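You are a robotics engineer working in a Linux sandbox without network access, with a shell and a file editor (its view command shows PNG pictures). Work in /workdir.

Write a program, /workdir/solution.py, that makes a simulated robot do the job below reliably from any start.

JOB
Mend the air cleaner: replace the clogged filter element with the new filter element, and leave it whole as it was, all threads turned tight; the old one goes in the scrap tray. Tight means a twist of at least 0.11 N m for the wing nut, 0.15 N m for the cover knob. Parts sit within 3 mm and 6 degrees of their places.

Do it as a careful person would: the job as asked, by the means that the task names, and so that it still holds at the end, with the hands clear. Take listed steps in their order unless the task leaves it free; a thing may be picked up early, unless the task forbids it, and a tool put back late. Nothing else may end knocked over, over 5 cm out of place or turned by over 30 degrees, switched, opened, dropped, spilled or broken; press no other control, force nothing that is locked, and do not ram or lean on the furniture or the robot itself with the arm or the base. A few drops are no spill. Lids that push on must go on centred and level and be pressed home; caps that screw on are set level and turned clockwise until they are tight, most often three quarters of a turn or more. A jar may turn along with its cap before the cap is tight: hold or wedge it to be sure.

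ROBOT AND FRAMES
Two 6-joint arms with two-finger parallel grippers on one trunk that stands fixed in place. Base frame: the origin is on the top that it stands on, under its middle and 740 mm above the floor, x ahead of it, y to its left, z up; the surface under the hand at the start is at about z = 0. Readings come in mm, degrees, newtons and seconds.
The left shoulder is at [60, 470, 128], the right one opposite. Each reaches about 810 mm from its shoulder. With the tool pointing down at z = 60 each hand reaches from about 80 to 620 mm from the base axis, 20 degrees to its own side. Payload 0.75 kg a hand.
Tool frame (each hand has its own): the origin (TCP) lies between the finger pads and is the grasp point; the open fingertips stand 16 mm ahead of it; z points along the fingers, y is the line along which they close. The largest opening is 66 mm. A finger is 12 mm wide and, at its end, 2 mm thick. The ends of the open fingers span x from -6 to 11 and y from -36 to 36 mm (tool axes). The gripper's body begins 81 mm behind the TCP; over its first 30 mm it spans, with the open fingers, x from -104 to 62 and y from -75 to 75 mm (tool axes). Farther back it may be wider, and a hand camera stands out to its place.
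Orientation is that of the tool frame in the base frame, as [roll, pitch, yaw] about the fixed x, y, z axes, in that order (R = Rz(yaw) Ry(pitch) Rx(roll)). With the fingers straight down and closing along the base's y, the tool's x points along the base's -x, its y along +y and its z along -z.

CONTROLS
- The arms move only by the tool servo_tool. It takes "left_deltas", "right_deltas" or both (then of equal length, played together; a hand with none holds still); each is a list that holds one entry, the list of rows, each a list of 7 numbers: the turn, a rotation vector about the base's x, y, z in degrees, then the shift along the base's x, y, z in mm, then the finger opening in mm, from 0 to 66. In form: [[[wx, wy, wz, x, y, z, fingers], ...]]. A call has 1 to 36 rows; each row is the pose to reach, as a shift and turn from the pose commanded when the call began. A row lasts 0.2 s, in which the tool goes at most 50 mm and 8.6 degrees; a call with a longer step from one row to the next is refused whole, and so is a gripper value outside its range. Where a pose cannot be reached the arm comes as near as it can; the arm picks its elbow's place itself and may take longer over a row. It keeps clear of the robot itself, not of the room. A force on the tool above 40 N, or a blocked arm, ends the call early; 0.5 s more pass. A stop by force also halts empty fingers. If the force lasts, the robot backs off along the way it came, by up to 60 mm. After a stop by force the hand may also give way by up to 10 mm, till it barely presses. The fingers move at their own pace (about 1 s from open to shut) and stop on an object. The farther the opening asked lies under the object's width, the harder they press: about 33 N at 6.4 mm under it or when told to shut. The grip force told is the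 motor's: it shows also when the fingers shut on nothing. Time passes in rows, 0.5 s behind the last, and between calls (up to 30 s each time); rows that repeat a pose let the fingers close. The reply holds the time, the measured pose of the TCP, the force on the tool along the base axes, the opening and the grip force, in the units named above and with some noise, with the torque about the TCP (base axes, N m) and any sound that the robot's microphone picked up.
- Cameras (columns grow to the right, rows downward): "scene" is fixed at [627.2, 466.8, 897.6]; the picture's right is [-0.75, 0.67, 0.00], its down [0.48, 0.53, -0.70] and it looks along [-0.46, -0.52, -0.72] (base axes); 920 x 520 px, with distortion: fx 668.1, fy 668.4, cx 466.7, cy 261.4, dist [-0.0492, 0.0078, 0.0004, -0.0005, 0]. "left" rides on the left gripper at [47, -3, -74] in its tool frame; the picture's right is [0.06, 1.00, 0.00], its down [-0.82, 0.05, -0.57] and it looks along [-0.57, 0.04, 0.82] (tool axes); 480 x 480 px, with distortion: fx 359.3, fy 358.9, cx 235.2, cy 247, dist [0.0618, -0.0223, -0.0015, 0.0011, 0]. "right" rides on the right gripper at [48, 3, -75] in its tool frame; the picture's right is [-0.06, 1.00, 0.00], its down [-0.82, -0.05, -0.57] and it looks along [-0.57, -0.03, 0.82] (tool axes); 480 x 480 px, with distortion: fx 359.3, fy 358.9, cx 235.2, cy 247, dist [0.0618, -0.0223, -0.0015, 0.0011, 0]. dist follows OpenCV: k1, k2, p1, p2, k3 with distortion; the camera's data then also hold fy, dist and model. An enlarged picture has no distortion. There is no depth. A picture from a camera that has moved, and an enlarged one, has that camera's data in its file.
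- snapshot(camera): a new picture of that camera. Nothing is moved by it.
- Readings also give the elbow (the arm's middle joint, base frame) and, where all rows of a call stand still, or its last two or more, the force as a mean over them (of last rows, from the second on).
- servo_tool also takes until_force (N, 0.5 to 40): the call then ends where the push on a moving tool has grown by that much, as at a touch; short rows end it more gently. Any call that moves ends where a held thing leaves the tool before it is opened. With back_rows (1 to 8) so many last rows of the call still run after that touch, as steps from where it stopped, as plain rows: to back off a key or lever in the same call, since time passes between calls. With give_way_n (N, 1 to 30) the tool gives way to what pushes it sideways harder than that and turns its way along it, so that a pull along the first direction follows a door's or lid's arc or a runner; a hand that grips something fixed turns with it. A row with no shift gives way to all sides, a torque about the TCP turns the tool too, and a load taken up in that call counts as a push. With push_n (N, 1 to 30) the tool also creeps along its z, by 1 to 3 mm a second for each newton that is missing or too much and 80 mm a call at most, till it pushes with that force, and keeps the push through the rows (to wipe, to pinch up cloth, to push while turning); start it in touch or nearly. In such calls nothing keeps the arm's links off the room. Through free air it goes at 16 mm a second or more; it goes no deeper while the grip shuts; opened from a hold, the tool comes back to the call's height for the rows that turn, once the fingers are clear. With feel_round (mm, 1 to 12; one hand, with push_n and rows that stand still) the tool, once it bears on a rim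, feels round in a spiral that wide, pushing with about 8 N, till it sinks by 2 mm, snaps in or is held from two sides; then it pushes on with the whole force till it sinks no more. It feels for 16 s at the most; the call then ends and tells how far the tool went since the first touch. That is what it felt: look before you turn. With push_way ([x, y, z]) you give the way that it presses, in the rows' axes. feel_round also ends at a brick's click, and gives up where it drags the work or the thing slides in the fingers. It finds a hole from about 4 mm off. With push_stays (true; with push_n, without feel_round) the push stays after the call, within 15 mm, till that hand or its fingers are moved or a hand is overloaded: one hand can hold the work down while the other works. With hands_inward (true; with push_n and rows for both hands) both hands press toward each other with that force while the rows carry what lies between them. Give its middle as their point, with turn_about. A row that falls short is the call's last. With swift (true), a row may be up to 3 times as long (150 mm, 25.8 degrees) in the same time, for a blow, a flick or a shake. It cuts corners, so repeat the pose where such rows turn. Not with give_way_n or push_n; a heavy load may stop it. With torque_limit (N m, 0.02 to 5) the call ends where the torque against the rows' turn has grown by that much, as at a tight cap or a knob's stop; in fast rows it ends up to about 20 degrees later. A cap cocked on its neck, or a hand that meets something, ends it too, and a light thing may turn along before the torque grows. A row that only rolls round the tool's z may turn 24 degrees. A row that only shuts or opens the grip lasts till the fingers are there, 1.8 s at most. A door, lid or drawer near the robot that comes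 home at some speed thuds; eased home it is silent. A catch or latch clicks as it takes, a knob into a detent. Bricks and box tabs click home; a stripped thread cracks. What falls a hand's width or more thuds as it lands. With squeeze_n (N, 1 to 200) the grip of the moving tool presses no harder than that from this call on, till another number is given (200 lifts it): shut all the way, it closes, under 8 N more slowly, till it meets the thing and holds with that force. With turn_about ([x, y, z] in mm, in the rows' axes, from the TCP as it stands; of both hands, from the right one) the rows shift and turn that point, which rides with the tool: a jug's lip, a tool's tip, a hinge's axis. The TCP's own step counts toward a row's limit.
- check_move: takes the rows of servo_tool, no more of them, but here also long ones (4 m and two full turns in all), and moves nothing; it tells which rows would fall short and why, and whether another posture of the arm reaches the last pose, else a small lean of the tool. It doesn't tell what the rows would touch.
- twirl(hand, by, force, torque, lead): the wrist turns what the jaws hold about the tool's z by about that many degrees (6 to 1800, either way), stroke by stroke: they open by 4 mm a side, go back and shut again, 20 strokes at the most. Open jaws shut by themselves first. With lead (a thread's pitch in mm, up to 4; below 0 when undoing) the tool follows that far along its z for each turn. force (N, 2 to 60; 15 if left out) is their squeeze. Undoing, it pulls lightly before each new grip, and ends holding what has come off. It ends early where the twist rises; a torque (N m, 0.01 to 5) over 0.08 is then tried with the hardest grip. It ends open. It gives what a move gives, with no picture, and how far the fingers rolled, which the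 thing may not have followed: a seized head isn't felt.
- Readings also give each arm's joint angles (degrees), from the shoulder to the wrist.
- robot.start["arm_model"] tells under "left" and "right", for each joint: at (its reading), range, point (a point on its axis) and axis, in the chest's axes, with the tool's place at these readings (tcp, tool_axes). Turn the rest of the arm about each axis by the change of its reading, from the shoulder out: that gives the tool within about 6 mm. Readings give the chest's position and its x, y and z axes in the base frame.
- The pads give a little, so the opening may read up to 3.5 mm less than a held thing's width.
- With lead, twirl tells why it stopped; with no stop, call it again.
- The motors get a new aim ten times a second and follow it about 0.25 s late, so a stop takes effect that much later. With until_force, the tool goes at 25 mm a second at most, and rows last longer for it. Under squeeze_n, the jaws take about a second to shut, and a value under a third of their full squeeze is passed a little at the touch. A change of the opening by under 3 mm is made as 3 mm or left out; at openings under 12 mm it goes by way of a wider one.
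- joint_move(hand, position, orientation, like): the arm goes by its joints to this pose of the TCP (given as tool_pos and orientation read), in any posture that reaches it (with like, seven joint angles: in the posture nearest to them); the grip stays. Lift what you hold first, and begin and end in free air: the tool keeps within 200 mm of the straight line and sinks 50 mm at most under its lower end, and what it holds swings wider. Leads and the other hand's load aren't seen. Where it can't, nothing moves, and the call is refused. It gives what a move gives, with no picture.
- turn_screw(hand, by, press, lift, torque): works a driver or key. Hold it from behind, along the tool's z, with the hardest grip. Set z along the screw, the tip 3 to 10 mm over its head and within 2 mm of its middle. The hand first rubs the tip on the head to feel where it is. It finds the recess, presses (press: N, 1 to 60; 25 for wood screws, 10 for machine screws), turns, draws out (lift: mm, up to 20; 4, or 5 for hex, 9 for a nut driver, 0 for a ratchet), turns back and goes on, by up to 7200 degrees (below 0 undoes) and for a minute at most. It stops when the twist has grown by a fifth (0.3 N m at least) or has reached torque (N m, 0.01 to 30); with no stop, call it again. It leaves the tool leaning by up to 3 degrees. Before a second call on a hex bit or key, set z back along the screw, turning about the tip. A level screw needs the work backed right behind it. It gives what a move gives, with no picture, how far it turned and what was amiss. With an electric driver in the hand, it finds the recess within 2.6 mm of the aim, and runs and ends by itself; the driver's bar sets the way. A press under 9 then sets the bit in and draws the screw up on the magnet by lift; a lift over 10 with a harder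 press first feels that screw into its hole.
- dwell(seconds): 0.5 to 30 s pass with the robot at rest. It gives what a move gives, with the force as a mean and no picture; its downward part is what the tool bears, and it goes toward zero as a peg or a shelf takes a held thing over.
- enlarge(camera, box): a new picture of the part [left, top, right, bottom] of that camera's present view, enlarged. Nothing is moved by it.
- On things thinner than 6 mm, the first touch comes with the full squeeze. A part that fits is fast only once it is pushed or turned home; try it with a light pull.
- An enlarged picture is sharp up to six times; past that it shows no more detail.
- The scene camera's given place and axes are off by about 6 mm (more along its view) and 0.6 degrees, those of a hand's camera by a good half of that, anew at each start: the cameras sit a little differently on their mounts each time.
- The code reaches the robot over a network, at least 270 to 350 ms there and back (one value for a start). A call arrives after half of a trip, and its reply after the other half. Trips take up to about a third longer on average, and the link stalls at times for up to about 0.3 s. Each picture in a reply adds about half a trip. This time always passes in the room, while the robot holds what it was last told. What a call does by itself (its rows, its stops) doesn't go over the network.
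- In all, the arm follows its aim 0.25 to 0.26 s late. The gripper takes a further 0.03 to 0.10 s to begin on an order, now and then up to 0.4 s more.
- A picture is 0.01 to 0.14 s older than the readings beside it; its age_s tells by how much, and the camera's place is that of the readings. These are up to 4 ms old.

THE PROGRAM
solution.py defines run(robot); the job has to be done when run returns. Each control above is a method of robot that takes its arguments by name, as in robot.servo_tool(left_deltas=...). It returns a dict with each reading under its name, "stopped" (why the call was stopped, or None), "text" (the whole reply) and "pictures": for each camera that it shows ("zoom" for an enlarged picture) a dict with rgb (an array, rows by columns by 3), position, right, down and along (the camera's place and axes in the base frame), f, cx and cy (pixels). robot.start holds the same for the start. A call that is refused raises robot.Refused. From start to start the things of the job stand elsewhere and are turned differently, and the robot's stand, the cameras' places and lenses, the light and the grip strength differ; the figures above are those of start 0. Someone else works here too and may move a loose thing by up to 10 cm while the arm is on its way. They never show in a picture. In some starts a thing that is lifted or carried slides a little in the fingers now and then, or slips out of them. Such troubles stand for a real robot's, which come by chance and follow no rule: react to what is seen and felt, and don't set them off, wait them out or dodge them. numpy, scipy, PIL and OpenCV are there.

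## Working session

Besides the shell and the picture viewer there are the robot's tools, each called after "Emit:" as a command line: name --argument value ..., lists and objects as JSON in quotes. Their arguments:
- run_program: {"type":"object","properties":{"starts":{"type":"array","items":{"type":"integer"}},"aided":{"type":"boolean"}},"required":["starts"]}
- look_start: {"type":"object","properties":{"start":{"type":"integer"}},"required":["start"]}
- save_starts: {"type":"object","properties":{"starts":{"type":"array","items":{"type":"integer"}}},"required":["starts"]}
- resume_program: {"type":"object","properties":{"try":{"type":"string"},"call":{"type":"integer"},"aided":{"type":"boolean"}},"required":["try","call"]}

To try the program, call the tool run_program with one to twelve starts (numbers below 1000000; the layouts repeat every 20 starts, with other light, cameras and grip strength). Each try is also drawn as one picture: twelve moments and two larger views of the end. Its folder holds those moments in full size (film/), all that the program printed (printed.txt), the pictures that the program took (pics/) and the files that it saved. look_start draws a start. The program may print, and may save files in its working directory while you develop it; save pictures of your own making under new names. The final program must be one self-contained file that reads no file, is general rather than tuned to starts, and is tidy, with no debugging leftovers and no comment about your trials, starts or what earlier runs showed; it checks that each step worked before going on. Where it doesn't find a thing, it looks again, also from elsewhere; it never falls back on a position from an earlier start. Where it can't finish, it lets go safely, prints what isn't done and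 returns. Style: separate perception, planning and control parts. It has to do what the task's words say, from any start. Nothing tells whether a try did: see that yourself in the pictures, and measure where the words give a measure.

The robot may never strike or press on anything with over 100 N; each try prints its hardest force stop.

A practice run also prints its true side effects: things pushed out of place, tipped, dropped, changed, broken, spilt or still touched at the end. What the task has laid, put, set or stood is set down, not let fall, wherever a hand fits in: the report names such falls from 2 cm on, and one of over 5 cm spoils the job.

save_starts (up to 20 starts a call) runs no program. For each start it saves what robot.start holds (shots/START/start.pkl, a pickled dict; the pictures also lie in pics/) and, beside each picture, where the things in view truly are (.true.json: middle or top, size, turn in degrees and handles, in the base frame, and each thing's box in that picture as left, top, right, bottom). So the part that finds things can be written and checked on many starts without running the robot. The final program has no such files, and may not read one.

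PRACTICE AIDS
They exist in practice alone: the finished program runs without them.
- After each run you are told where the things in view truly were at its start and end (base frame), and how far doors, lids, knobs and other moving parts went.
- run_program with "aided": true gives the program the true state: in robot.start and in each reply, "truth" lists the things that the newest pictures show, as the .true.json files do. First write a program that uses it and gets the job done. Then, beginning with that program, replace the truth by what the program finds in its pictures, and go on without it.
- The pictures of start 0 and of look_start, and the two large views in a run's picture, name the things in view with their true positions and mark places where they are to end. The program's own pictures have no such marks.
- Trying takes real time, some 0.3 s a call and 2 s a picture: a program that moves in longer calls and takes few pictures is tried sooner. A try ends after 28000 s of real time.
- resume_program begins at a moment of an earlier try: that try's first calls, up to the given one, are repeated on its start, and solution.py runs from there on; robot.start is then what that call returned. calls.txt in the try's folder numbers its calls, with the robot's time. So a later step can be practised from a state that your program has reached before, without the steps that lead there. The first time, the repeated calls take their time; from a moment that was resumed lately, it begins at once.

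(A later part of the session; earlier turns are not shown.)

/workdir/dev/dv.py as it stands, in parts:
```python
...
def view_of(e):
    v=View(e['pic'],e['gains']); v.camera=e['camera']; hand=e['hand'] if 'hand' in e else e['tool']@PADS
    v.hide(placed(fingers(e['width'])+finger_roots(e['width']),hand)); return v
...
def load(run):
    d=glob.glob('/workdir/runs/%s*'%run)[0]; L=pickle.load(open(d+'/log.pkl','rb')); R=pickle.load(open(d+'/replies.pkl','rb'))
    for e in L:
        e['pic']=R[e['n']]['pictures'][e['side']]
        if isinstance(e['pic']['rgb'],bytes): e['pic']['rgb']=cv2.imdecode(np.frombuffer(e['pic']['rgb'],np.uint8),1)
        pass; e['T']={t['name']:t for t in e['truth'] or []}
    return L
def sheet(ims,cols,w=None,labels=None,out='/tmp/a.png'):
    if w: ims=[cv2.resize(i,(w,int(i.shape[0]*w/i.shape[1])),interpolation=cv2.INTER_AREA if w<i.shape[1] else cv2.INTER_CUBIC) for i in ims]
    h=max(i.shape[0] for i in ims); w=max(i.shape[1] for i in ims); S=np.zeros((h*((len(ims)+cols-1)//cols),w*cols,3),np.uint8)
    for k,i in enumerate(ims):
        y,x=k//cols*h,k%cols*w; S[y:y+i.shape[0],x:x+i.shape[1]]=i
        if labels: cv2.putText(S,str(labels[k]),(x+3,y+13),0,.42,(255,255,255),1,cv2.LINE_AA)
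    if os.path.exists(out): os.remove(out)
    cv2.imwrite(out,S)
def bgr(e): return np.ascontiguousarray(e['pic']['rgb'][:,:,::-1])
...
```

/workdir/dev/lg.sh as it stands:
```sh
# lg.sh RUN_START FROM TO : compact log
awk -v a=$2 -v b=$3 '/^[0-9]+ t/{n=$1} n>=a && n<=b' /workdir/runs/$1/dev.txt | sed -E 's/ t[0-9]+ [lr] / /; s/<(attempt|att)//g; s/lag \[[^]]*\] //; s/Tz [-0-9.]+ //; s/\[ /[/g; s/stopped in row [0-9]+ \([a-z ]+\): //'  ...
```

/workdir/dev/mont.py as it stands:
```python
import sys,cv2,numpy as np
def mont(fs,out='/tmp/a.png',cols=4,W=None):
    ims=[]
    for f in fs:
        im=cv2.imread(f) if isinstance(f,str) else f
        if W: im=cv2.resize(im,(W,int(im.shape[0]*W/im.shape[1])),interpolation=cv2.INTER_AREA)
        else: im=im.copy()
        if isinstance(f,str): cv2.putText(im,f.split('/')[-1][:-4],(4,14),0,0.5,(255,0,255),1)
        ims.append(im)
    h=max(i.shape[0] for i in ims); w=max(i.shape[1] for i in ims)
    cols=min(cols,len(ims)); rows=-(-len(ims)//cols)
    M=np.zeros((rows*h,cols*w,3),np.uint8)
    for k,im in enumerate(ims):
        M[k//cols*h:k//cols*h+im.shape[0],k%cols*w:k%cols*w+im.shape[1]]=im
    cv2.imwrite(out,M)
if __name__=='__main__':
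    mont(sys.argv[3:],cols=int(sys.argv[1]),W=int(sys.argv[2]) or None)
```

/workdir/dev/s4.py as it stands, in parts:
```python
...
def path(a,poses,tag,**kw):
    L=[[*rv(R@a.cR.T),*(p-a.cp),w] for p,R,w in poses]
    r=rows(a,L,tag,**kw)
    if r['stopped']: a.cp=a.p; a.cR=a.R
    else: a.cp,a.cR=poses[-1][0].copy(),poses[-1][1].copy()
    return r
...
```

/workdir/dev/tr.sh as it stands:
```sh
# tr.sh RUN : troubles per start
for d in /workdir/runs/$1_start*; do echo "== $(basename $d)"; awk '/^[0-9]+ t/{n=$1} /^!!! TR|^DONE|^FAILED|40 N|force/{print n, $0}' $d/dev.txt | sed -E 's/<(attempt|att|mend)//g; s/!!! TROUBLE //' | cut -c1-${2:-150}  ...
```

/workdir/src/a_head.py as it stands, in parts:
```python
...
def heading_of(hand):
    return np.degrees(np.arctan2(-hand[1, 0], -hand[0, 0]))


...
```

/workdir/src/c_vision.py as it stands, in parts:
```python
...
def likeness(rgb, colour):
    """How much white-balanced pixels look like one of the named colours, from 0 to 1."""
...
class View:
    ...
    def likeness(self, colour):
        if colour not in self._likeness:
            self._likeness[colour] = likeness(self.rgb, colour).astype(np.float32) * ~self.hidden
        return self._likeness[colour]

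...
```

View /tmp/a.png

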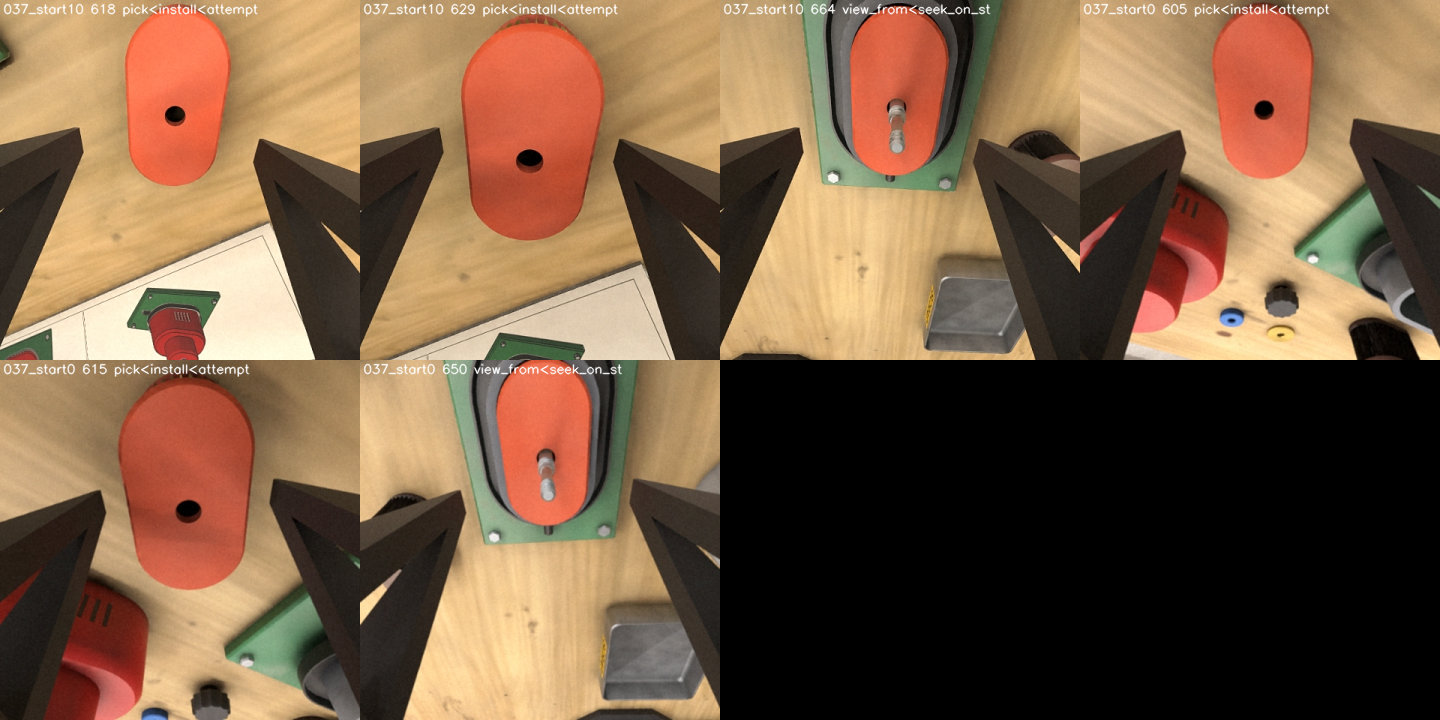

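```bash
cd /workdir/dev; cat > /tmp/e.py <<'EOF'
import sys; sys.path.insert(0,'/workdir/dev')
from dv import *
ims=[]; lab=[]
for run in ('037_start10','037_start0'):
    L=load(run)
    for e in L:
        if 'calibrate' in e['by'] and any(x[0]=='stack' for x in e['seen']):
            ims.append(bgr(e)); lab.append('%s %s h%d'%(run,e['side'],heading_of(e['hand'])))
print(len(ims))
k=[0,1,2,4,5,10,11,12,13,15,16,21]
sheet([ims[i] for i in k],4,340,[lab[i] for i in k])
EOF
python /tmp/e.py
```

```text
22
```

View /tmp/a.png

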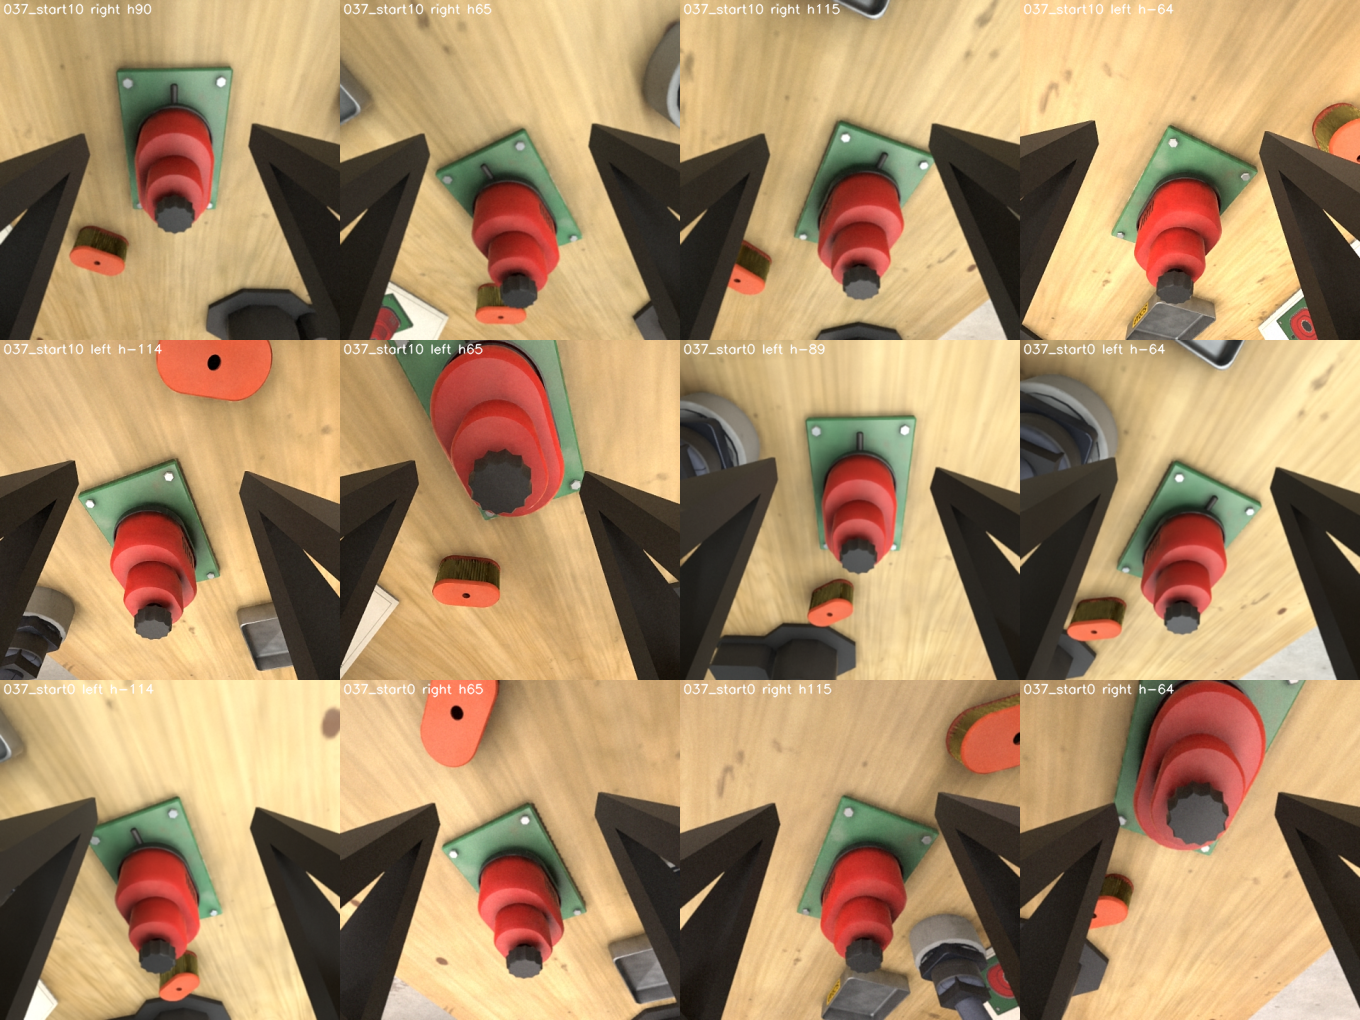

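```bash
cd /workdir; grep -l "left the" runs/0[23]*/dev.txt; grep -h "^!!! TROUBLE" runs/03[3-7]*/dev.txt | sed -E 's/!!! TROUBLE [^ ]+ //' | sort | uniq -c | sort -rn; grep -c SURPRISE runs/03[4-7]*/dev.txt | grep -v ":0"; for f in $(grep -l "left the" runs/0[23]*/dev.txt); do echo $f; grep -B2 -A1 -m1 "left the" $f | cut -c1-220; done
```

```text
runs/020_start4/dev.txt
runs/022_start4/dev.txt
runs/023_start4/dev.txt
runs/027_start0/dev.txt
runs/030_start0/dev.txt
runs/033_start8/dev.txt
runs/034_start3/dev.txt
runs/035_start15/dev.txt
runs/035_start5/dev.txt
runs/036_start12/dev.txt
runs/036_start18/dev.txt
runs/036_start19/dev.txt
runs/036_start6/dev.txt
runs/037_start18/dev.txt
runs/037_start3/dev.txt
     32 the foam sleeve is not in its place
     10 the new filter element catches on the foam sleeve
      9 the new filter element lies askew in the fingers
      4 the wing nut is not in its place
      4 the clogged filter element does not get into the tray
      2 the new filter element left the fingers
      2 the new filter element is not where it was
      2 the new filter element is not in its place
      2 the new filter element does not go on
      2 the left hand was stopped on its way
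      1 the wing nut lies askew in the fingers
      1 the wide washer lies askew in the fingers
      1 the sealing washer is not where it was
      1 the scrap tray is nowhere to be seen
      1 the fingers missed the sealing washer
      1 the cover is not where it was
      1 the clogged filter element sticks on the stud
      1 the clogged filter element is not where it was
runs/034_start2/dev.txt:6
runs/034_start3/dev.txt:12
runs/034_start8/dev.txt:4
runs/035_start15/dev.txt:6
runs/035_start9/dev.txt:4
runs/036_start10/dev.txt:2
runs/036_start12/dev.txt:8
runs/036_start17/dev.txt:4
runs/036_start6/dev.txt:8
runs/037_start12/dev.txt:6
runs/037_start3/dev.txt:16
runs/037_start6/dev.txt:4
runs/020_start4/dev.txt
819 t1098 l  [179.9 24. 98.9] h60 tl0.9 lag [ 1 -4 2] F [ 1 -4 0] Tz 0.0 w 32.9  
820 t1099 l  [180.8 24.6 99.3] h55 tl1.0 lag [ 0 -5 2] F [-2 7 0] Tz -0.03 w 32.9  
821 t1100 l  [181.7 24. 100.2] h50 tl0.8 lag [0 0 0] F [ 1 -2 0] Tz 0.06 w 14.4 stopped in row 1 (left hand): the held thing left the tool; the commanded pose is now the measured one 
822 t1101 l  [182.1 23.8 100.2] h45 tl0.6 lag [0 0 0] F [-1 1 0] Tz 0.06 w 14.3  
runs/022_start4/dev.txt
819 t1098 l  [179.9 24. 98.9] h60 tl0.9 lag [ 1 -4 2] F [ 1 -4 0] Tz 0.0 w 32.9  
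820 t1099 l  [180.8 24.6 99.3] h55 tl1.0 lag [ 0 -5 2] F [-2 7 0] Tz -0.03 w 32.9  
821 t1100 l  [181.7 24. 100.2] h50 tl0.8 lag [0 0 0] F [ 1 -2 0] Tz 0.06 w 14.4 stopped in row 1 (left hand): the held thing left the tool; the commanded pose is now the measured one 
822 t1101 l  [182.1 23.8 100.2] h45 tl0.6 lag [0 0 0] F [-1 1 0] Tz 0.06 w 14.3  
runs/023_start4/dev.txt
819 t1098 l  [179.9 24. 98.9] h60 tl0.9 lag [ 1 -4 2] F [ 1 -4 0] Tz 0.0 w 32.9  
820 t1099 l  [180.8 24.6 99.3] h55 tl1.0 lag [ 0 -5 2] F [-2 7 0] Tz -0.03 w 32.9  
821 t1100 l  [181.7 24. 100.2] h50 tl0.8 lag [0 0 0] F [ 1 -2 0] Tz 0.06 w 14.4 stopped in row 1 (left hand): the held thing left the tool; the commanded pose is now the measured one 
822 t1101 l  [182.1 23.8 100.2] h45 tl0.6 lag [0 0 0] F [-1 1 0] Tz 0.06 w 14.3  
runs/027_start0/dev.txt
SEE wide washer see_on_bench<pick c0.72 s0.88 v1.00 [360.2 -89.4 1. ] moved [ 0. -1.4 1.5 0.1 0.1 -1.5] ERR [-0.1 -3.5 1. ] yaw 0.0 tilt 0.3/0
619 t847 r grip<grasp<pick [359.7 -87.3 15.6] h90 tl0.2 lag [-0.8 -0.2 -0.4] F [-1 -1 0] Tz -0.03 w 33.4  
!!! TROUBLE play<play<_free_step<rise the wide washer left the fingers
!!! TROUBLE recover<attempt<mend no recovery
runs/030_start0/dev.txt
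476 t694 r glide<lift_off<remove [169.3 -77.9 83.8] h90 tl0.2 lag [-1.3 -1.1 0.2] F [ 0 3 -6] Tz 0.01 w 44.9  
477 t695 r glide<lift_off<remove [169.3 -77.3 92.3] h90 tl0.2 lag [-1.2 -1. 0.1] F [ 1 2 -5] Tz 0.01 w 45.1  
!!! TROUBLE play<play<glide<lift_off the clogged filter element left the fingers
479 t697 r relax<release<free_hand [169.6 -76.8 95.3] h90 tl0.5 lag [-0.5 -0.4 -0.2] F [ 3 1 -6] Tz 0.04 w 9.1  
runs/033_start8/dev.txt
SEE new filter element see_on_bench<pick c0.95 s0.97 v1.00 [315.8 251.5 -2.1] moved [-0.1 -0.2 -0.4 -0.1 0.3 0. ] ERR [-0.3 -0.3 -2.1] yaw -0.2 tilt 0.3/0
574 t848 l grip<grasp<pick [315.4 252.4 50.6] h-163 tl0.3 lag [-0.2 -0. -0.3] F [ 2 -1 5] Tz -0.05 w 44.9  
!!! TROUBLE play<play<rise<pick the new filter element left the fingers
576 t852 l relax<release<free_hand [316.2 252. 92.8] h-162 tl0.8 lag [-0.8 -0.4 0.2] F [ 2 -2 -4] Tz 0.04 w 0.0  
runs/034_start3/dev.txt
660 t989 l trim<centre_sleeve<install [172.9 18.9 63.2] h-89 tl0.9 lag [-0.9 -0.4 -0.1] F [ 1 -5 1] Tz -0.01 w 66.0  
661 t990 l trim<centre_sleeve<install [172.3 18.6 62.4] h-89 tl0.8 lag [-1. -0.6 0.2] F [ 2 -9 0] Tz -0.04 w 66.0  
662 t991 l grip<centre_sleeve<install [171.5 19.5 62.8] h-89 tl0.6 lag [-0.4 -0. 0. ] F [ 1 -1 0] Tz -0.01 w 51.8 stopped in row 1 (left hand): the held thing left the tool; the commanded pose is now the measured one 
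663 t993 l travel<centre_sleeve<install [174.7 21.7 69.1] h-90 tl0.9 lag [-1.3 -0.1 0. ] F [ 4 -14 -2] Tz 0.03 w 54.4  
runs/035_start15/dev.txt
553 t803 l trim<shift<centre_sleeve [238.8 72.3 68.7] h-91 tl0.2 lag [-1.1 -0.3 0.3] F [ 3 -7 -1] Tz -0.07 w 65.6  
554 t804 l grip<centre_sleeve<install [238.7 72.4 68.8] h-91 tl0.3 lag [-1. -0.4 0.4] F [ 3 -5 0] Tz -0.02 w 54.1  
555 t806 l travel<shift<centre_sleeve [238.6 72.1 68.7] h-90 tl0.2 lag [-0.3 -0. 0. ] F [ 0 -1 -1] Tz 0.01 w 53.9 stopped in row 1 (left hand): the held thing left the tool; the commanded pose is now the measured one 
!!! TROUBLE travel<shift<centre_sleeve<install the left hand was stopped on its way
runs/035_start5/dev.txt
566 t777 r trim<shift<centre_sleeve [156.7 -7.1 68.5] h88 tl0.2 lag [-1.5 -0.4 0.1] F [ 1 5 -4] Tz 0.05 w 66.1  
567 t778 r trim<shift<centre_sleeve [156.5 -7.5 68.7] h88 tl0.2 lag [-1.4 -0.4 0.1] F [ 1 4 -2] Tz -0.02 w 66.1  
568 t780 r grip<centre_sleeve<install [156.5 -7.7 69. ] h89 tl0.1 lag [-0.4 -0. 0. ] F [-1 -3 -1] Tz -0.02 w 54.8 stopped in row 1 (right hand): the held thing left the tool; the commanded pose is now the measured one 
569 t782 r travel<shift<centre_sleeve [157.1 -2.4 72.8] h89 tl0.9 lag [-0.1 -0.1 0. ] F [ -3 -10 -1] Tz -0.01 w 54.5  
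runs/036_start12/dev.txt
560 t814 l glide<centre_sleeve<install [230.6 67. 64.8] h-91 tl0.2 lag [-0.4 0.2 -0.4] F [ 0 -2 4] Tz 0.0 w 66.0  
561 t816 l trim<centre_sleeve<install [230.3 67.6 63.9] h-91 tl0.2 lag [-0.6 -0.3 0.5] F [ 1 -4 1] Tz 0.03 w 66.0  
562 t818 l grip<centre_sleeve<install [230. 68.5 63.9] h-90 tl0.4 lag [-0.3 0. -0. ] F [-2 2 0] Tz 0.02 w 53.6 stopped in row 1 (left hand): the held thing left the tool; the commanded pose is now the measured one 
563 t819 l shift<centre_sleeve<install [231.4 64.5 67.4] h-91 tl0.5 lag [-0.2 -0.5 -0.2] F [-3 6 0] Tz 0.03 w 53.3  
runs/036_start18/dev.txt
574 t845 l trim<centre_sleeve<install [190.8 123.5 64.2] h-89 tl0.7 lag [-0.7 -0.3 0. ] F [ 0 1 -2] Tz -0.01 w 66.0  
575 t846 l trim<centre_sleeve<install [191.4 122.9 64.3] h-89 tl0.7 lag [-0.8 -0.3 -0.4] F [-1 2 -1] Tz 0.02 w 66.0  
576 t847 l grip<centre_sleeve<install [191.6 122.1 64.5] h-89 tl0.8 lag [-0.3 -0. 0. ] F [ 0 0 -1] Tz 0.03 w 50.7 stopped in row 1 (left hand): the held thing left the tool; the commanded pose is now the measured one 
577 t849 l shift<centre_sleeve<install [193.8 118.4 68.2] h-90 tl0.6 lag [-0.1 -0.3 0.1] F [-3 8 -2] Tz -0.07 w 52.2  
runs/036_start19/dev.txt
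630 t922 l trim<centre_sleeve<install [220.1 72.1 61.5] h-90 tl0.8 lag [-0.8 -0.5 0.1] F [ 3 -5 2] Tz 0.0 w 65.6  
631 t924 l trim<centre_sleeve<install [219. 73.4 61.4] h-90 tl0.4 lag [-0.9 -0.5 0.1] F [ 0 -1 -2] Tz -0.02 w 65.6  
632 t925 l grip<centre_sleeve<install [218.9 73.5 61.5] h-90 tl0.4 lag [-0.3 -0. 0. ] F [ 1 -2 -1] Tz -0.02 w 51.1 stopped in row 1 (left hand): the held thing left the tool; the commanded pose is now the measured one 
633 t926 l shift<centre_sleeve<install [219.9 62.9 69.1] h-90 tl0.7 lag [ 0.1 -0.5 0.2] F [-1 6 1] Tz 0.01 w 53.6  
runs/036_start6/dev.txt
553 t802 l trim<centre_sleeve<install [228.6 73. 64.6] h-89 tl0.2 lag [-0.6 -0.2 -0.2] F [-2 5 0] Tz -0.06 w 66.0  
554 t804 l trim<centre_sleeve<install [228.4 72.5 64.4] h-90 tl0.2 lag [-0.8 -0.2 -0.3] F [ 1 -4 1] Tz -0.03 w 66.0  
555 t805 l grip<centre_sleeve<install [228. 71.9 64.4] h-90 tl0.5 lag [-0.3 0. 0. ] F [-2 3 0] Tz -0.01 w 50.7 stopped in row 1 (left hand): the held thing left the tool; the commanded pose is now the measured one 
556 t807 l shift<centre_sleeve<install [227.8 70.1 65.8] h-90 tl0.3 lag [-0.1 -0.9 0.3] F [-1 4 -2] Tz 0.04 w 52.5  
runs/037_start18/dev.txt
621 t912 l trim<centre_sleeve<install [192.4 123.9 63.4] h-89 tl0.4 lag [-0.8 -0.4 0. ] F [ 2 -4 -2] Tz 0.08 w 66.0  
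622 t913 l trim<centre_sleeve<install [192.5 123.2 63.4] h-89 tl0.6 lag [-0.8 -0.5 -0.2] F [ 2 -5 -1] Tz 0.01 w 66.0  
623 t915 l grip<centre_sleeve<install [192.9 122.3 63.5] h-89 tl0.8 lag [-0.3 0. -0. ] F [ 1 -2 0] Tz 0.02 w 54.4 stopped in row 1 (left hand): the held thing left the tool; the commanded pose is now the measured one 
624 t916 l shift<centre_sleeve<install [194.5 119.7 69.2] h-90 tl0.7 lag [ 0.2 -0.5 0.1] F [-3 8 -2] Tz 0.03 w 51.8  
runs/037_start3/dev.txt
623 t918 l trim<centre_sleeve<install [173.6 21.1 64.4] h-89 tl0.3 lag [-0.7 -0.1 0.1] F [0 2 1] Tz 0.03 w 66.0  
624 t919 l trim<centre_sleeve<install [174.3 20.7 64.6] h-89 tl0.6 lag [-0.8 -0.3 -0. ] F [ 1 -2 1] Tz -0.02 w 66.0  
625 t921 l grip<centre_sleeve<install [174.1 20.5 64.7] h-89 tl0.5 lag [-0.4 -0. 0. ] F [-1 3 0] Tz 0.01 w 53.9 stopped in row 1 (left hand): the held thing left the tool; the commanded pose is now the measured one 
626 t922 l shift<centre_sleeve<install [175.2 19.9 70.3] h-89 tl0.8 lag [-1.5 0.4 -0.2] F [ 4 -13 -2] Tz -0.03 w 52.5  
```

```bash
cd /workdir; df -h . | tail -1; du -sh runs; du -sh runs/037_start3/*
```

```text
/dev/vda        252G  4.4G   77G   6% /
2.7G	runs
104K	runs/037_start3/bench.pkl
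32K	runs/037_start3/calls.txt
152K	runs/037_start3/dev.txt
3.6M	runs/037_start3/film
1.5M	runs/037_start3/film.png
296K	runs/037_start3/log.pkl
41M	runs/037_start3/pics
0	runs/037_start3/printed.txt
45M	runs/037_start3/replies.pkl
80K	runs/037_start3/solution.py
```

Emit:
run_program --starts '[102,104,105,107,108,109,111,113,114,115,116,117]' --aided true

```text
start 102: the program ran to its end; ended at 1828 s after 1291 calls; force stops 0; side effects: none; picture: runs/038_start102/film.png
truly, at the start (base frame, mm): new filter element middle [55.0, -270.0, 23.0], turned -132.0 degrees; air cleaner cover middle [120.0, -120.0, 68.0], turned 90.0 degrees; cover knob middle [120.0, -120.0, 121.0], turned 90.0 degrees; scrap top [0.0, 150.0, 4.0], turned 90.0 degrees
truly, at the end (base frame, mm): air cleaner cover middle [121.0, -119.0, 68.0], turned 90.0 degrees; cover knob middle [120.0, -120.0, 121.0], turned -105.0 degrees; clogged filter element middle [-1.0, 153.0, 27.0], turned 90.0 degrees; scrap top [0.0, 150.0, 4.0], turned 90.0 degrees; scrap tray middle [0.0, 150.0, 15.0], turned 90.0 degrees

start 104: the program ran to its end; ended at 1742 s after 1246 calls; force stops 0; side effects: none; picture: runs/038_start104/film.png
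truly, at the start (base frame, mm): new filter element middle [121.0, 232.0, 23.0], turned 23.0 degrees; air cleaner cover middle [180.0, 20.0, 68.0], turned -90.0 degrees; cover knob middle [180.0, 20.0, 121.0], turned -90.0 degrees; scrap top [300.0, -250.0, 4.0], turned -90.0 degrees; scrap tray middle [300.0, -250.0, 15.0], turned -90.0 degrees; leaflet middle [571.0, -17.0, 133.0], turned -96.0 degrees
truly, at the end (base frame, mm): air cleaner cover middle [180.0, 20.0, 68.0], turned -90.0 degrees; cover knob middle [180.0, 20.0, 121.0], turned -87.0 degrees; clogged filter element middle [300.0, -250.0, 27.0], turned -90.0 degrees; scrap top [300.0, -250.0, 4.0], turned -90.0 degrees; scrap tray middle [300.0, -250.0, 15.0], turned -90.0 degrees

start 105: the program ran to its end; ended at 1796 s after 1246 calls; force stops 0; side effects: none; picture: runs/038_start105/film.png
truly, at the start (base frame, mm): new filter element middle [307.0, -102.0, 23.0], turned -172.0 degrees; air cleaner cover middle [170.0, -20.0, 68.0], turned 90.0 degrees; cover knob middle [170.0, -20.0, 121.0], turned 90.0 degrees; scrap top [50.0, 250.0, 4.0], turned 90.0 degrees; scrap tray middle [50.0, 250.0, 15.0], turned 90.0 degrees
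truly, at the end (base frame, mm): air cleaner cover middle [170.0, -20.0, 68.0], turned 90.0 degrees; cover knob middle [170.0, -20.0, 121.0], turned -109.0 degrees; clogged filter element middle [50.0, 249.0, 27.0], turned 90.0 degrees; scrap top [50.0, 250.0, 4.0], turned 90.0 degrees; scrap tray middle [50.0, 250.0, 15.0], turned 90.0 degrees

start 107: the program ran to its end; ended at 1728 s after 1203 calls; force stops 0; side effects: none; picture: runs/038_start107/film.png
truly, at the start (base frame, mm): new filter element middle [370.0, 182.0, 23.0], turned -126.0 degrees; air cleaner cover middle [230.0, 70.0, 68.0], turned -90.0 degrees; cover knob middle [230.0, 70.0, 121.0], turned -90.0 degrees; scrap top [350.0, -200.0, 4.0], turned -90.0 degrees; scrap tray middle [350.0, -200.0, 15.0], turned -90.0 degrees; leaflet middle [627.0, 146.0, 133.0], turned -88.0 degrees
truly, at the end (base frame, mm): air cleaner cover middle [230.0, 69.0, 68.0], turned -90.0 degrees; cover knob middle [230.0, 70.0, 121.0], turned -99.0 degrees; clogged filter element middle [349.0, -199.0, 27.0], turned -90.0 degrees; scrap top [350.0, -200.0, 4.0], turned -90.0 degrees; scrap tray middle [350.0, -200.0, 15.0], turned -90.0 degrees

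start 108: the program ran to its end; ended at 1744 s after 1240 calls; force stops 0; side effects: none; picture: runs/038_start108/film.png
truly, at the start (base frame, mm): new filter element middle [313.0, 246.0, 23.0], turned 17.0 degrees; air cleaner cover middle [230.0, 70.0, 68.0], turned -90.0 degrees; cover knob middle [230.0, 70.0, 121.0], turned -90.0 degrees; scrap top [350.0, -200.0, 4.0], turned -90.0 degrees; scrap tray middle [350.0, -200.0, 15.0], turned -90.0 degrees; leaflet middle [563.0, 10.0, 133.0], turned -92.0 degrees
truly, at the end (base frame, mm): air cleaner cover middle [230.0, 70.0, 68.0], turned -90.0 degrees; cover knob middle [230.0, 70.0, 121.0], turned -97.0 degrees; clogged filter element middle [351.0, -197.0, 27.0], turned -90.0 degrees; scrap top [350.0, -200.0, 4.0], turned -90.0 degrees; scrap tray middle [350.0, -200.0, 15.0], turned -90.0 degrees

start 109: the program ran to its end; ended at 1789 s after 1227 calls; force stops 0; side effects: none; picture: runs/038_start109/film.png
truly, at the start (base frame, mm): new filter element middle [299.0, 342.0, 23.0], turned -97.0 degrees; air cleaner cover middle [180.0, 20.0, 68.0], turned -90.0 degrees; cover knob middle [180.0, 20.0, 121.0], turned -90.0 degrees; scrap top [300.0, -250.0, 4.0], turned -90.0 degrees; scrap tray middle [300.0, -250.0, 15.0], turned -90.0 degrees; leaflet middle [544.0, -98.0, 133.0], turned -81.0 degrees
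truly, at the end (base frame, mm): air cleaner cover middle [180.0, 19.0, 68.0], turned -90.0 degrees; cover knob middle [180.0, 20.0, 121.0], turned -88.0 degrees; clogged filter element middle [300.0, -248.0, 27.0], turned -89.0 degrees; scrap top [300.0, -250.0, 4.0], turned -90.0 degrees; scrap tray middle [300.0, -250.0, 15.0], turned -90.0 degrees

start 111: the program ran to its end; ended at 1786 s after 1202 calls; force stops 0; side effects: none; picture: runs/038_start111/film.png
truly, at the start (base frame, mm): new filter element middle [64.0, -262.0, 23.0], turned 171.0 degrees; air cleaner cover middle [220.0, -20.0, 68.0], turned 90.0 degrees; cover knob middle [220.0, -20.0, 121.0], turned 90.0 degrees; scrap top [100.0, 250.0, 4.0], turned 90.0 degrees; scrap tray middle [100.0, 250.0, 15.0], turned 90.0 degrees
truly, at the end (base frame, mm): air cleaner cover middle [220.0, -20.0, 68.0], turned 90.0 degrees; cover knob middle [220.0, -20.0, 121.0], turned -116.0 degrees; clogged filter element middle [98.0, 248.0, 27.0], turned 90.0 degrees; scrap top [100.0, 250.0, 4.0], turned 90.0 degrees; scrap tray middle [100.0, 250.0, 15.0], turned 90.0 degrees

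start 113: the program ran to its end; ended at 1725 s after 1234 calls; force stops 0; side effects: none; picture: runs/038_start113/film.png
truly, at the start (base frame, mm): new filter element middle [251.0, 271.0, 23.0], turned -35.0 degrees; air cleaner cover middle [130.0, -30.0, 68.0], turned -90.0 degrees; cover knob middle [130.0, -30.0, 121.0], turned -90.0 degrees; scrap top [250.0, -300.0, 4.0], turned -90.0 degrees; leaflet middle [461.0, -89.0, 133.0], turned -79.0 degrees; scrap tray middle [250.0, -300.0, 15.0], turned -90.0 degrees
truly, at the end (base frame, mm): air cleaner cover middle [130.0, -30.0, 68.0], turned -90.0 degrees; cover knob middle [130.0, -30.0, 121.0], turned -92.0 degrees; clogged filter element middle [249.0, -296.0, 27.0], turned -90.0 degrees; scrap top [250.0, -300.0, 4.0], turned -90.0 degrees; scrap tray middle [250.0, -300.0, 15.0], turned -90.0 degrees; leaflet middle [461.0, -89.0, 133.0], turned -79.0 degrees

start 114: the program ran to its end; ended at 1575 s after 1043 calls; force stops 0; side effects: none; picture: runs/038_start114/film.png
truly, at the start (base frame, mm): new filter element middle [61.0, -198.0, 23.0], turned 92.0 degrees; air cleaner cover middle [170.0, -120.0, 68.0], turned 90.0 degrees; cover knob middle [170.0, -120.0, 121.0], turned 90.0 degrees
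truly, at the end (base frame, mm): new filter element middle [169.0, -120.0, 49.0], turned 90.0 degrees; foam sleeve middle [170.0, -120.0, 43.0], turned 90.0 degrees; sealing washer middle [170.0, -120.0, 76.0], turned 89.0 degrees; wide washer middle [299.0, -297.0, 2.0], turned 91.0 degrees; air cleaner cover middle [332.0, -177.0, 42.0], turned 90.0 degrees; wing nut middle [230.0, -279.0, 9.0], turned 96.0 degrees; cover knob middle [170.0, -279.0, 11.0], turned -114.0 degrees; clogged filter element middle [172.0, 64.0, 23.0], turned 89.0 degrees; scrap top [50.0, 150.0, 4.0], turned 90.0 degrees; scrap tray middle [50.0, 150.0, 15.0], turned 90.0 degrees

start 115: the program ran to its end; ended at 1831 s after 1282 calls; force stops 0; side effects: none; picture: runs/038_start115/film.png
truly, at the start (base frame, mm): new filter element middle [326.0, 200.0, 23.0], turned 11.0 degrees; air cleaner cover middle [230.0, 70.0, 68.0], turned -90.0 degrees; cover knob middle [230.0, 70.0, 121.0], turned -90.0 degrees; scrap top [350.0, -200.0, 4.0], turned -90.0 degrees; leaflet middle [552.0, 152.0, 133.0], turned -88.0 degrees; scrap tray middle [350.0, -200.0, 15.0], turned -90.0 degrees
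truly, at the end (base frame, mm): air cleaner cover middle [230.0, 70.0, 68.0], turned -90.0 degrees; cover knob middle [230.0, 70.0, 121.0], turned -94.0 degrees; clogged filter element middle [349.0, -199.0, 27.0], turned -90.0 degrees; scrap top [350.0, -200.0, 4.0], turned -90.0 degrees; scrap tray middle [350.0, -200.0, 15.0], turned -90.0 degrees

start 116: the program ran to its end; ended at 1994 s after 1399 calls; force stops 0; side effects: none; picture: runs/038_start116/film.png
truly, at the start (base frame, mm): new filter element middle [295.0, -177.0, 23.0], turned 80.0 degrees; air cleaner cover middle [220.0, -20.0, 68.0], turned 90.0 degrees; cover knob middle [220.0, -20.0, 121.0], turned 90.0 degrees; scrap top [100.0, 250.0, 4.0], turned 90.0 degrees; scrap tray middle [100.0, 250.0, 15.0], turned 90.0 degrees
truly, at the end (base frame, mm): air cleaner cover middle [219.0, -20.0, 68.0], turned 91.0 degrees; cover knob middle [220.0, -20.0, 121.0], turned -116.0 degrees; clogged filter element middle [96.0, 252.0, 27.0], turned 90.0 degrees; scrap top [100.0, 250.0, 4.0], turned 90.0 degrees; scrap tray middle [100.0, 250.0, 15.0], turned 90.0 degrees

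start 117: the program ran to its end; ended at 1908 s after 1308 calls; force stops 0; side effects: none; picture: runs/038_start117/film.png
truly, at the start (base frame, mm): new filter element middle [321.0, 250.0, 23.0], turned -83.0 degrees; air cleaner cover middle [130.0, 70.0, 68.0], turned -90.0 degrees; cover knob middle [130.0, 70.0, 121.0], turned -90.0 degrees; scrap top [250.0, -200.0, 4.0], turned -90.0 degrees; leaflet middle [509.0, 27.0, 133.0], turned -94.0 degrees; scrap tray middle [250.0, -200.0, 15.0], turned -90.0 degrees
truly, at the end (base frame, mm): air cleaner cover middle [130.0, 70.0, 68.0], turned -90.0 degrees; cover knob middle [130.0, 70.0, 121.0], turned -91.0 degrees; clogged filter element middle [249.0, -198.0, 27.0], turned -90.0 degrees; scrap top [250.0, -200.0, 4.0], turned -90.0 degrees; scrap tray middle [250.0, -200.0, 15.0], turned -90.0 degrees
```

```bash
cd /workdir; sh dev/tr.sh 038 170; grep -n "=== STEP" runs/038_start114/dev.txt | tail -3
```

```text
== 038_start102
1287 DONE 1823.0
== 038_start104
1242 DONE 1738.2
== 038_start105
1242 DONE 1791.6
== 038_start107
1199 DONE 1723.9
== 038_start108
1236 DONE 1740.5
== 038_start109
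1223 DONE 1784.8
== 038_start111
1198 DONE 1781.5
== 038_start113
1177 see_on_bench<pick<scrap the clogged filter element is not where it was
1230 DONE 1721.6
== 038_start114
689 see_on_bench<pick<install the wide washer is not where it was
739 see_on_bench<pick<install the wide washer is not where it was
789 see_on_bench<pick<install the wide washer is not where it was
839 see_on_bench<pick<install the wide washer is not where it was
889 see_on_bench<pick<install the wide washer is not where it was
939 see_on_bench<pick<install the wide washer is not where it was
989 see_on_bench<pick<install the wide washer is not where it was
1039 see_on_bench<pick<install the wide washer is not where it was
1039 FAILED the wide washer is not where it was
== 038_start115
809 see_on_bench<pick<install the wing nut is not where it was
1278 DONE 1826.8
== 038_start116
1224 pick<scrap the clogged filter element has been moved
1252 pick<scrap the clogged filter element has been moved
1285 grasp<pick<scrap the fingers missed the clogged filter element
1314 pick<scrap the clogged filter element has been moved
1343 pick<scrap the clogged filter element has been moved
1395 DONE 1989.7
== 038_start117
1304 DONE 1904.3
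542:=== STEP install new filter element call 583 t 854.0
590:=== STEP install sealing washer call 634 t 918.1
637:=== STEP install wide washer call 682 t 979.4
```

```bash
cd /workdir; grep "SEE wide washer" runs/038_start114/dev.txt | cut -c1-200 | head -14; sh dev/lg.sh 038_start114 682 692 190; echo; sh dev/lg.sh 038_start116 1195 1290 190 | grep -v "^[0-9]* \(hover\|travel\)"
```

```text
SEE wide washer sight_on_stud<see_on_stud c0.91 s1.00 v0.91 [ 198.2 -112. 78.7] moved [ 0.4 -0.1 -1.3 -0.1 -0.1 0.3] ERR [ 0.4 -0.1 -1.3] yaw 0.0 tilt 0.1/0
SEE wide washer sight_on_stud<see_on_stud c0.94 s1.00 v0.91 [ 198.4 -112. 78.8] moved [ 0.6 -0. -1.2 -0.1 -0.1 0.5] ERR [ 0.6 -0. -1.2] yaw 0.0 tilt 0.2/0
SEE wide washer see_held<set_down c0.88 s0.88 v0.75 [ 329.5 -291.7 17.7] moved [ 0. -1.3 -0.9 1. 0. 0.1] ERR [ 2.7 -0.7 -1.3] yaw 0.0 tilt 1.0/0
SEE wide washer see_held<set_down c0.88 s0.88 v0.74 [ 329.4 -291.9 18.1] moved [-0. -1.4 -0.5 0. 0. 0.3] ERR [ 2.7 -0.9 -0.9] yaw 0.0 tilt 0.2/0
SEE wide washer see_on_bench<set_down c0.52 s0.91 v1.00 [ 329.7 -289.5 -0.8] moved [-0.4 0.2 -0.8 0. 0. -0.2] ERR [ 2.9 -0.5 -0.8] yaw 0.0 tilt 0.0/0
SEE wide washer see_on_bench<pick c0.47 s0.88 v1.00 [ 329.8 -289.1 -1. ] moved [ 0.1 0.3 -0.2 0. 0. -0.3] ERR [ 3.1 -0.1 -1. ] yaw 0.0 tilt 0.0/0
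SEE wide washer find<take_stock c0.54 s0.72 v1.00 [ 327.8 -289.3 0. ] moved [ 0.9 -1. 0. 0. 0. 0.3] ERR [ 1.1 -0.3 0. ] yaw 0.0 tilt 0.0/0
SEE wide washer find<take_stock c0.55 s0.82 v1.00 [ 323.5 -302.8 -0.1] moved [ 0.9 1.5 -0.1 -0. 0. -0.1] ERR [ -3.3 -13.8 -0.1] yaw 0.0 tilt 0.0/0
SEE wide washer find<take_stock c0.52 s0.59 v1.00 [ 323.6 -289.7 -0.1] moved [ 3.4 1.8 -0.1 -0. -0. 0.1] ERR [-3.2 -0.7 -0.1] yaw 0.0 tilt 0.0/0
SEE wide washer find<take_stock c0.80 s0.89 v1.00 [ 324.1 -294.3 0.1] moved [-1.3 -0.7 0.1 -0. -0. 0. ] ERR [-2.6 -5.3 0.1] yaw 0.0 tilt 0.0/0
SEE wide washer see_on_bench<pick c0.35 s0.78 v1.00 [ 329.8 -289.6 -0.6] moved [ 5.7 4.7 -0.7 0. 0. 0.3] ERR [ 3.1 -0.6 -0.6] yaw 0.0 tilt 0.0/0
SEE wide washer find<take_stock c0.63 s0.82 v1.00 [ 323.4 -303.8 -0.1] moved [ 1.3 1.4 -0.1 0. 0. -0.1] ERR [ -3.3 -14.8 -0.1] yaw 0.0 tilt 0.0/0
SEE wide washer find<take_stock c0.52 s0.59 v1.00 [ 324. -288.8 -0.1] moved [ 3.7 1.9 -0.1 -0. -0. -0.2] ERR [-2.7 0.2 -0.1] yaw 0.0 tilt 0.0/0
SEE wide washer find<take_stock c0.81 s0.96 v1.00 [ 326.2 -294.1 -0. ] moved [ 1.1 1.3 -0. -0. -0. 0. ] ERR [-0.6 -5.1 -0. ] yaw 0.0 tilt 0.0/0
683 travel<fly<view_from [275.3 -328.1 218.8] h36 tl0.2 F [5 4 2] w 66.0  
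686 travel<fly<approach [329.6 -289.4 75.9] h90 tl0.3 F [0 1 4] w 58.0  
687 hover<approach<pick [329.2 -289.7 68. ] h90 tl0.2 F [0 1 4] w 58.0  
688 hover<approach<pick [329.5 -290.4 60.8] h90 tl0.4 F [0 1 4] w 58.0  
689 hover<approach<pick [329.7 -290.2 53.1] h90 tl0.4 F [2 0 4] w 58.0  
SEE wide washer see_on_bench<pick c0.47 s0.88 v1.00 [329.8 -289.1 -1. ] moved [0.1 0.3 -0.2 0. 0. -0.3] ERR [3.1 -0.1 -1. ] yaw 0.0 tilt 0.0/0
!!! TROUBLE see_on_bench<pick<install the wide washer is not where it was
692 travel<fly<view_from [275.9 -327.6 219.2] h36 tl0.1 F [2 2 -1] w 66.0  
SEE cover knob find<take_stock c0.95 s1.00 v0.50 [198.6 -270.6 0.1] moved [-4.3 -5.5 0.1 0. -0. 0.6] ERR [0.9 0.3 0.1] yaw 0.3 tilt 0.0/0
SEE cover find<take_stock c0.89 s0.90 v0.71 [359.3 -171.2 1.8] moved [1.4 12.1 1.8 -0.1 -0. -2. ] ERR [-0.6 -2.1 1.8] yaw -2.2 tilt 0.1/0
SEE wing nut find<take_stock c0.84 s1.00 v1.00 [258.4 -270.4 -0.1] moved [0.1 -0.2 -0.1 0. -0. 0.3] ERR [0.6 0.5 -0.4] yaw 0.1 tilt 0.0/0

1195 glide<grasp_to_turn<screw_tight [215.4 -24.1 138.8] h96 tl0.4 F [1 3 3] w 49.8  
1196 glide<grasp_to_turn<screw_tight [215.8 -23.5 135.1] h96 tl0.6 F [1 1 4] w 49.8  
1197 glide<grasp_to_turn<screw_tight [215.5 -23.4 131.4] h96 tl0.6 F [1 2 5] w 49.8  
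1198 grip<grasp<grasp_to_turn [215.5 -23.5 130.9] h96 tl0.6 F [-1 -2 5] w 31.8  
1199 roll<screw_tight<install [215.6 -23.3 131. ] h89 tl0.7 F [3 8 5] w 31.8 the torque grew by the amount asked; the commanded pose is now the measured one 
1200 wind<wind_up<screw_tight [215.6 -23.4 131. ] h89 tl0.7 F [0 -4 -4] w 31.8  
1201 wind<wind_up<screw_tight [215.7 -23.2 130.7] h86 tl0.7 F [1 -2 -2] w 31.8  
1202 relax<release<screw_tight [215.6 -23.2 130.8] h86 tl0.7 F [-1 -1 -6] w 31.8  
1203 grip<release<screw_tight [215.8 -23. 131.1] h88 tl0.7 F [1 0 -3] w 49.8  
1204 rise<install [215.8 -21.4 161.3] h89 tl1.0 F [0 2 -5] w 49.8  
1206 ANCHOR moved [-0.3 -0.4 0.4 -0. 0. -1.4] adrift False lag [-0.15 -1.38 -0.34 0.15 0.03 0.24]
SEE cover knob sight_on_stud<seek_on_stud c0.95 s0.98 v1.00 [216.1 -24.7 109. ] moved [0.2 -0.6 -1.5 0. -0. 3.6] ERR [0.2 -0.6 -1. ] yaw -0.4 tilt 0.0/0
END new filter element [-0. 1. 49.] yaw 90.0 tilt 0
END air cleaner cover [-1. -0. 68.] yaw 91.0 tilt 0
END cover knob [-0. 0. 121.] yaw -116.0 tilt 0
=== STEP scrap clogged filter element call 1208 t 1704.0
SEE scrap tray find<take_stock c0.99 s0.94 v1.00 [93.8 246.3 -0.2] moved [2.7 -17. -0.2 0.1 0. 0.1] ERR [-1.4 0.7 -0.2] yaw -0.0 tilt 0.1/0
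SEE clogged filter element see_on_bench<pick c0.77 s0.88 v0.82 [341. 2.5 -3.2] moved [1.1 3. -2.9 -0. 0. -0.5] ERR [1.2 1.4 -3.2] yaw -0.8 tilt 0.2/0
1222 glide<pick<scrap [338.9 5.8 69. ] h-91 tl1.4 F [4 -7 2] w 66.0  
1223 glide<pick<scrap [338.6 7. 56.4] h-91 tl1.3 F [1 -1 3] w 66.0  
1224 glide<pick<scrap [338.7 8.2 45.8] h-91 tl1.4 F [3 -5 4] w 66.0  
SEE clogged filter element see_on_bench<pick c0.75 s0.71 v1.00 [341. 2.1 -3.4] moved [0.1 -0.4 -0.2 -0.2 0. -0.2] ERR [1.3 1.1 -3.4] yaw -1.0 tilt 0.4/0
!!! TROUBLE pick<scrap the clogged filter element has been moved
SEE clogged filter element find<take_stock c0.68 s0.94 v1.00 [340.1 2.2 -0.7] moved [1.5 -2.6 -0.7 0.1 0. -1. ] ERR [0.3 1. -0.7] yaw -1.9 tilt 0.1/0
SEE scrap tray find<take_stock c0.99 s0.97 v1.00 [94.4 245. 0.5] moved [-3.4 -11.2 0.5 -0.3 -0.1 0.1] ERR [-0.9 -0.5 0.5] yaw 0.1 tilt 0.3/0
SEE scrap tray find<take_stock c0.99 s0.93 v1.00 [94. 246.3 0.1] moved [2.4 -16.8 0.1 0.1 0. -0.1] ERR [-1.2 0.7 0.1] yaw -0.1 tilt 0.1/0
SEE clogged filter element see_on_bench<pick c0.76 s0.80 v1.00 [341. 2. -3.3] moved [0.9 -0.2 -2.7 0. 0. 1.4] ERR [1.2 0.8 -3.3] yaw -0.5 tilt 0.1/0
1251 glide<pick<scrap [338.2 8. 63.8] h-91 tl1.4 F [1 -2 4] w 66.0  
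1252 glide<pick<scrap [339.9 9.6 49.7] h-91 tl1.7 F [1 -3 5] w 66.0  
SEE clogged filter element see_on_bench<pick c0.76 s0.75 v1.00 [340.9 2.3 -3.1] moved [-0.1 0.3 0.2 -0.2 0. -0.3] ERR [1.1 1.2 -3.1] yaw -0.8 tilt 0.2/0
!!! TROUBLE pick<scrap the clogged filter element has been moved
SEE clogged filter element find<take_stock c0.67 s0.94 v1.00 [340.7 2.3 -0.6] moved [1.6 -2.5 -0.6 0. 0.1 -0.8] ERR [0.9 1.1 -0.6] yaw -1.7 tilt 0.1/0
SEE scrap tray find<take_stock c0.99 s0.97 v1.00 [94.3 245.3 0.5] moved [-3.5 -11.2 0.5 -0.2 -0.1 0.2] ERR [-1. -0.2 0.5] yaw 0.2 tilt 0.3/0
SEE scrap tray find<take_stock c0.99 s0.96 v1.00 [94. 246.2 0.1] moved [2.5 -16.7 0.1 0.1 0. -0.3] ERR [-1.3 0.6 0.1] yaw -0.1 tilt 0.1/0
SEE clogged filter element see_on_bench<pick c0.77 s0.82 v1.00 [340.9 2.1 -3.2] moved [0.2 -0.2 -2.5 0. 0. 1.1] ERR [1.1 0.9 -3.2] yaw -0.6 tilt 0.1/0
1279 glide<pick<scrap [340.2 6.2 73.4] h-91 tl1.1 F [2 -4 4] w 66.0  
1280 glide<pick<scrap [338.5 7. 60.8] h-90 tl1.2 F [2 -2 3] w 66.0  
1281 glide<pick<scrap [339.3 9.5 49.4] h-91 tl1.5 F [3 -5 3] w 66.0  
1282 glide<pick<scrap [341.8 4.9 59.4] h-90 tl1.8 F [12 -18 0] w 66.0  
SEE clogged filter element see_on_bench<pick c0.78 s0.73 v1.00 [340.9 2.3 -3.5] moved [0. 0.2 -0.3 -0.1 0. -0.3] ERR [1.2 1.2 -3.5] yaw -0.9 tilt 0.2/0
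1285 grip<grasp<pick [341.5 5.1 59.9] h-91 tl1.9 F [8 -14 -1] w 0.0  
!!! TROUBLE grasp<pick<scrap the fingers missed the clogged filter element
1286 relax<release<free_hand [340.5 6.7 59.9] h-91 tl2.1 F [12 -18 2] w 0.0  
1287 grip<release<free_hand [341.9 7.1 60.3] h-91 tl2.2 F [-2 2 -1] w 15.9  
SEE clogged filter element find<take_stock c0.67 s0.95 v1.00 [347.3 3.5 -0.5] moved [1.6 -2.4 -0.5 0. 0.1 -1.9] ERR [0.5 1.4 -0.5] yaw -1.9 tilt 0.1/0
```

```bash
cd /workdir/dev; cat > /tmp/e.py <<'EOF'
import sys; sys.path.insert(0,'/workdir/dev')
from dv import *
L=load('038_start114'); ims=[]; lab=[]
E=[e for e in L if any(x[0]=='wide washer' for x in e['seen']) and e['n']<700][-4:]
for e in E: ims.append(bgr(e)); lab.append('%d %s'%(e['n'],e['by'][:30]))
for e in E: v=view_of(e); ims.append(cv2.cvtColor((v.likeness('yellow')*255).astype(np.uint8),cv2.COLOR_GRAY2BGR)); lab.append(str(v.gains))
sheet(ims,4,360,lab)
EOF
python /tmp/e.py
```

```text
(no output)
```

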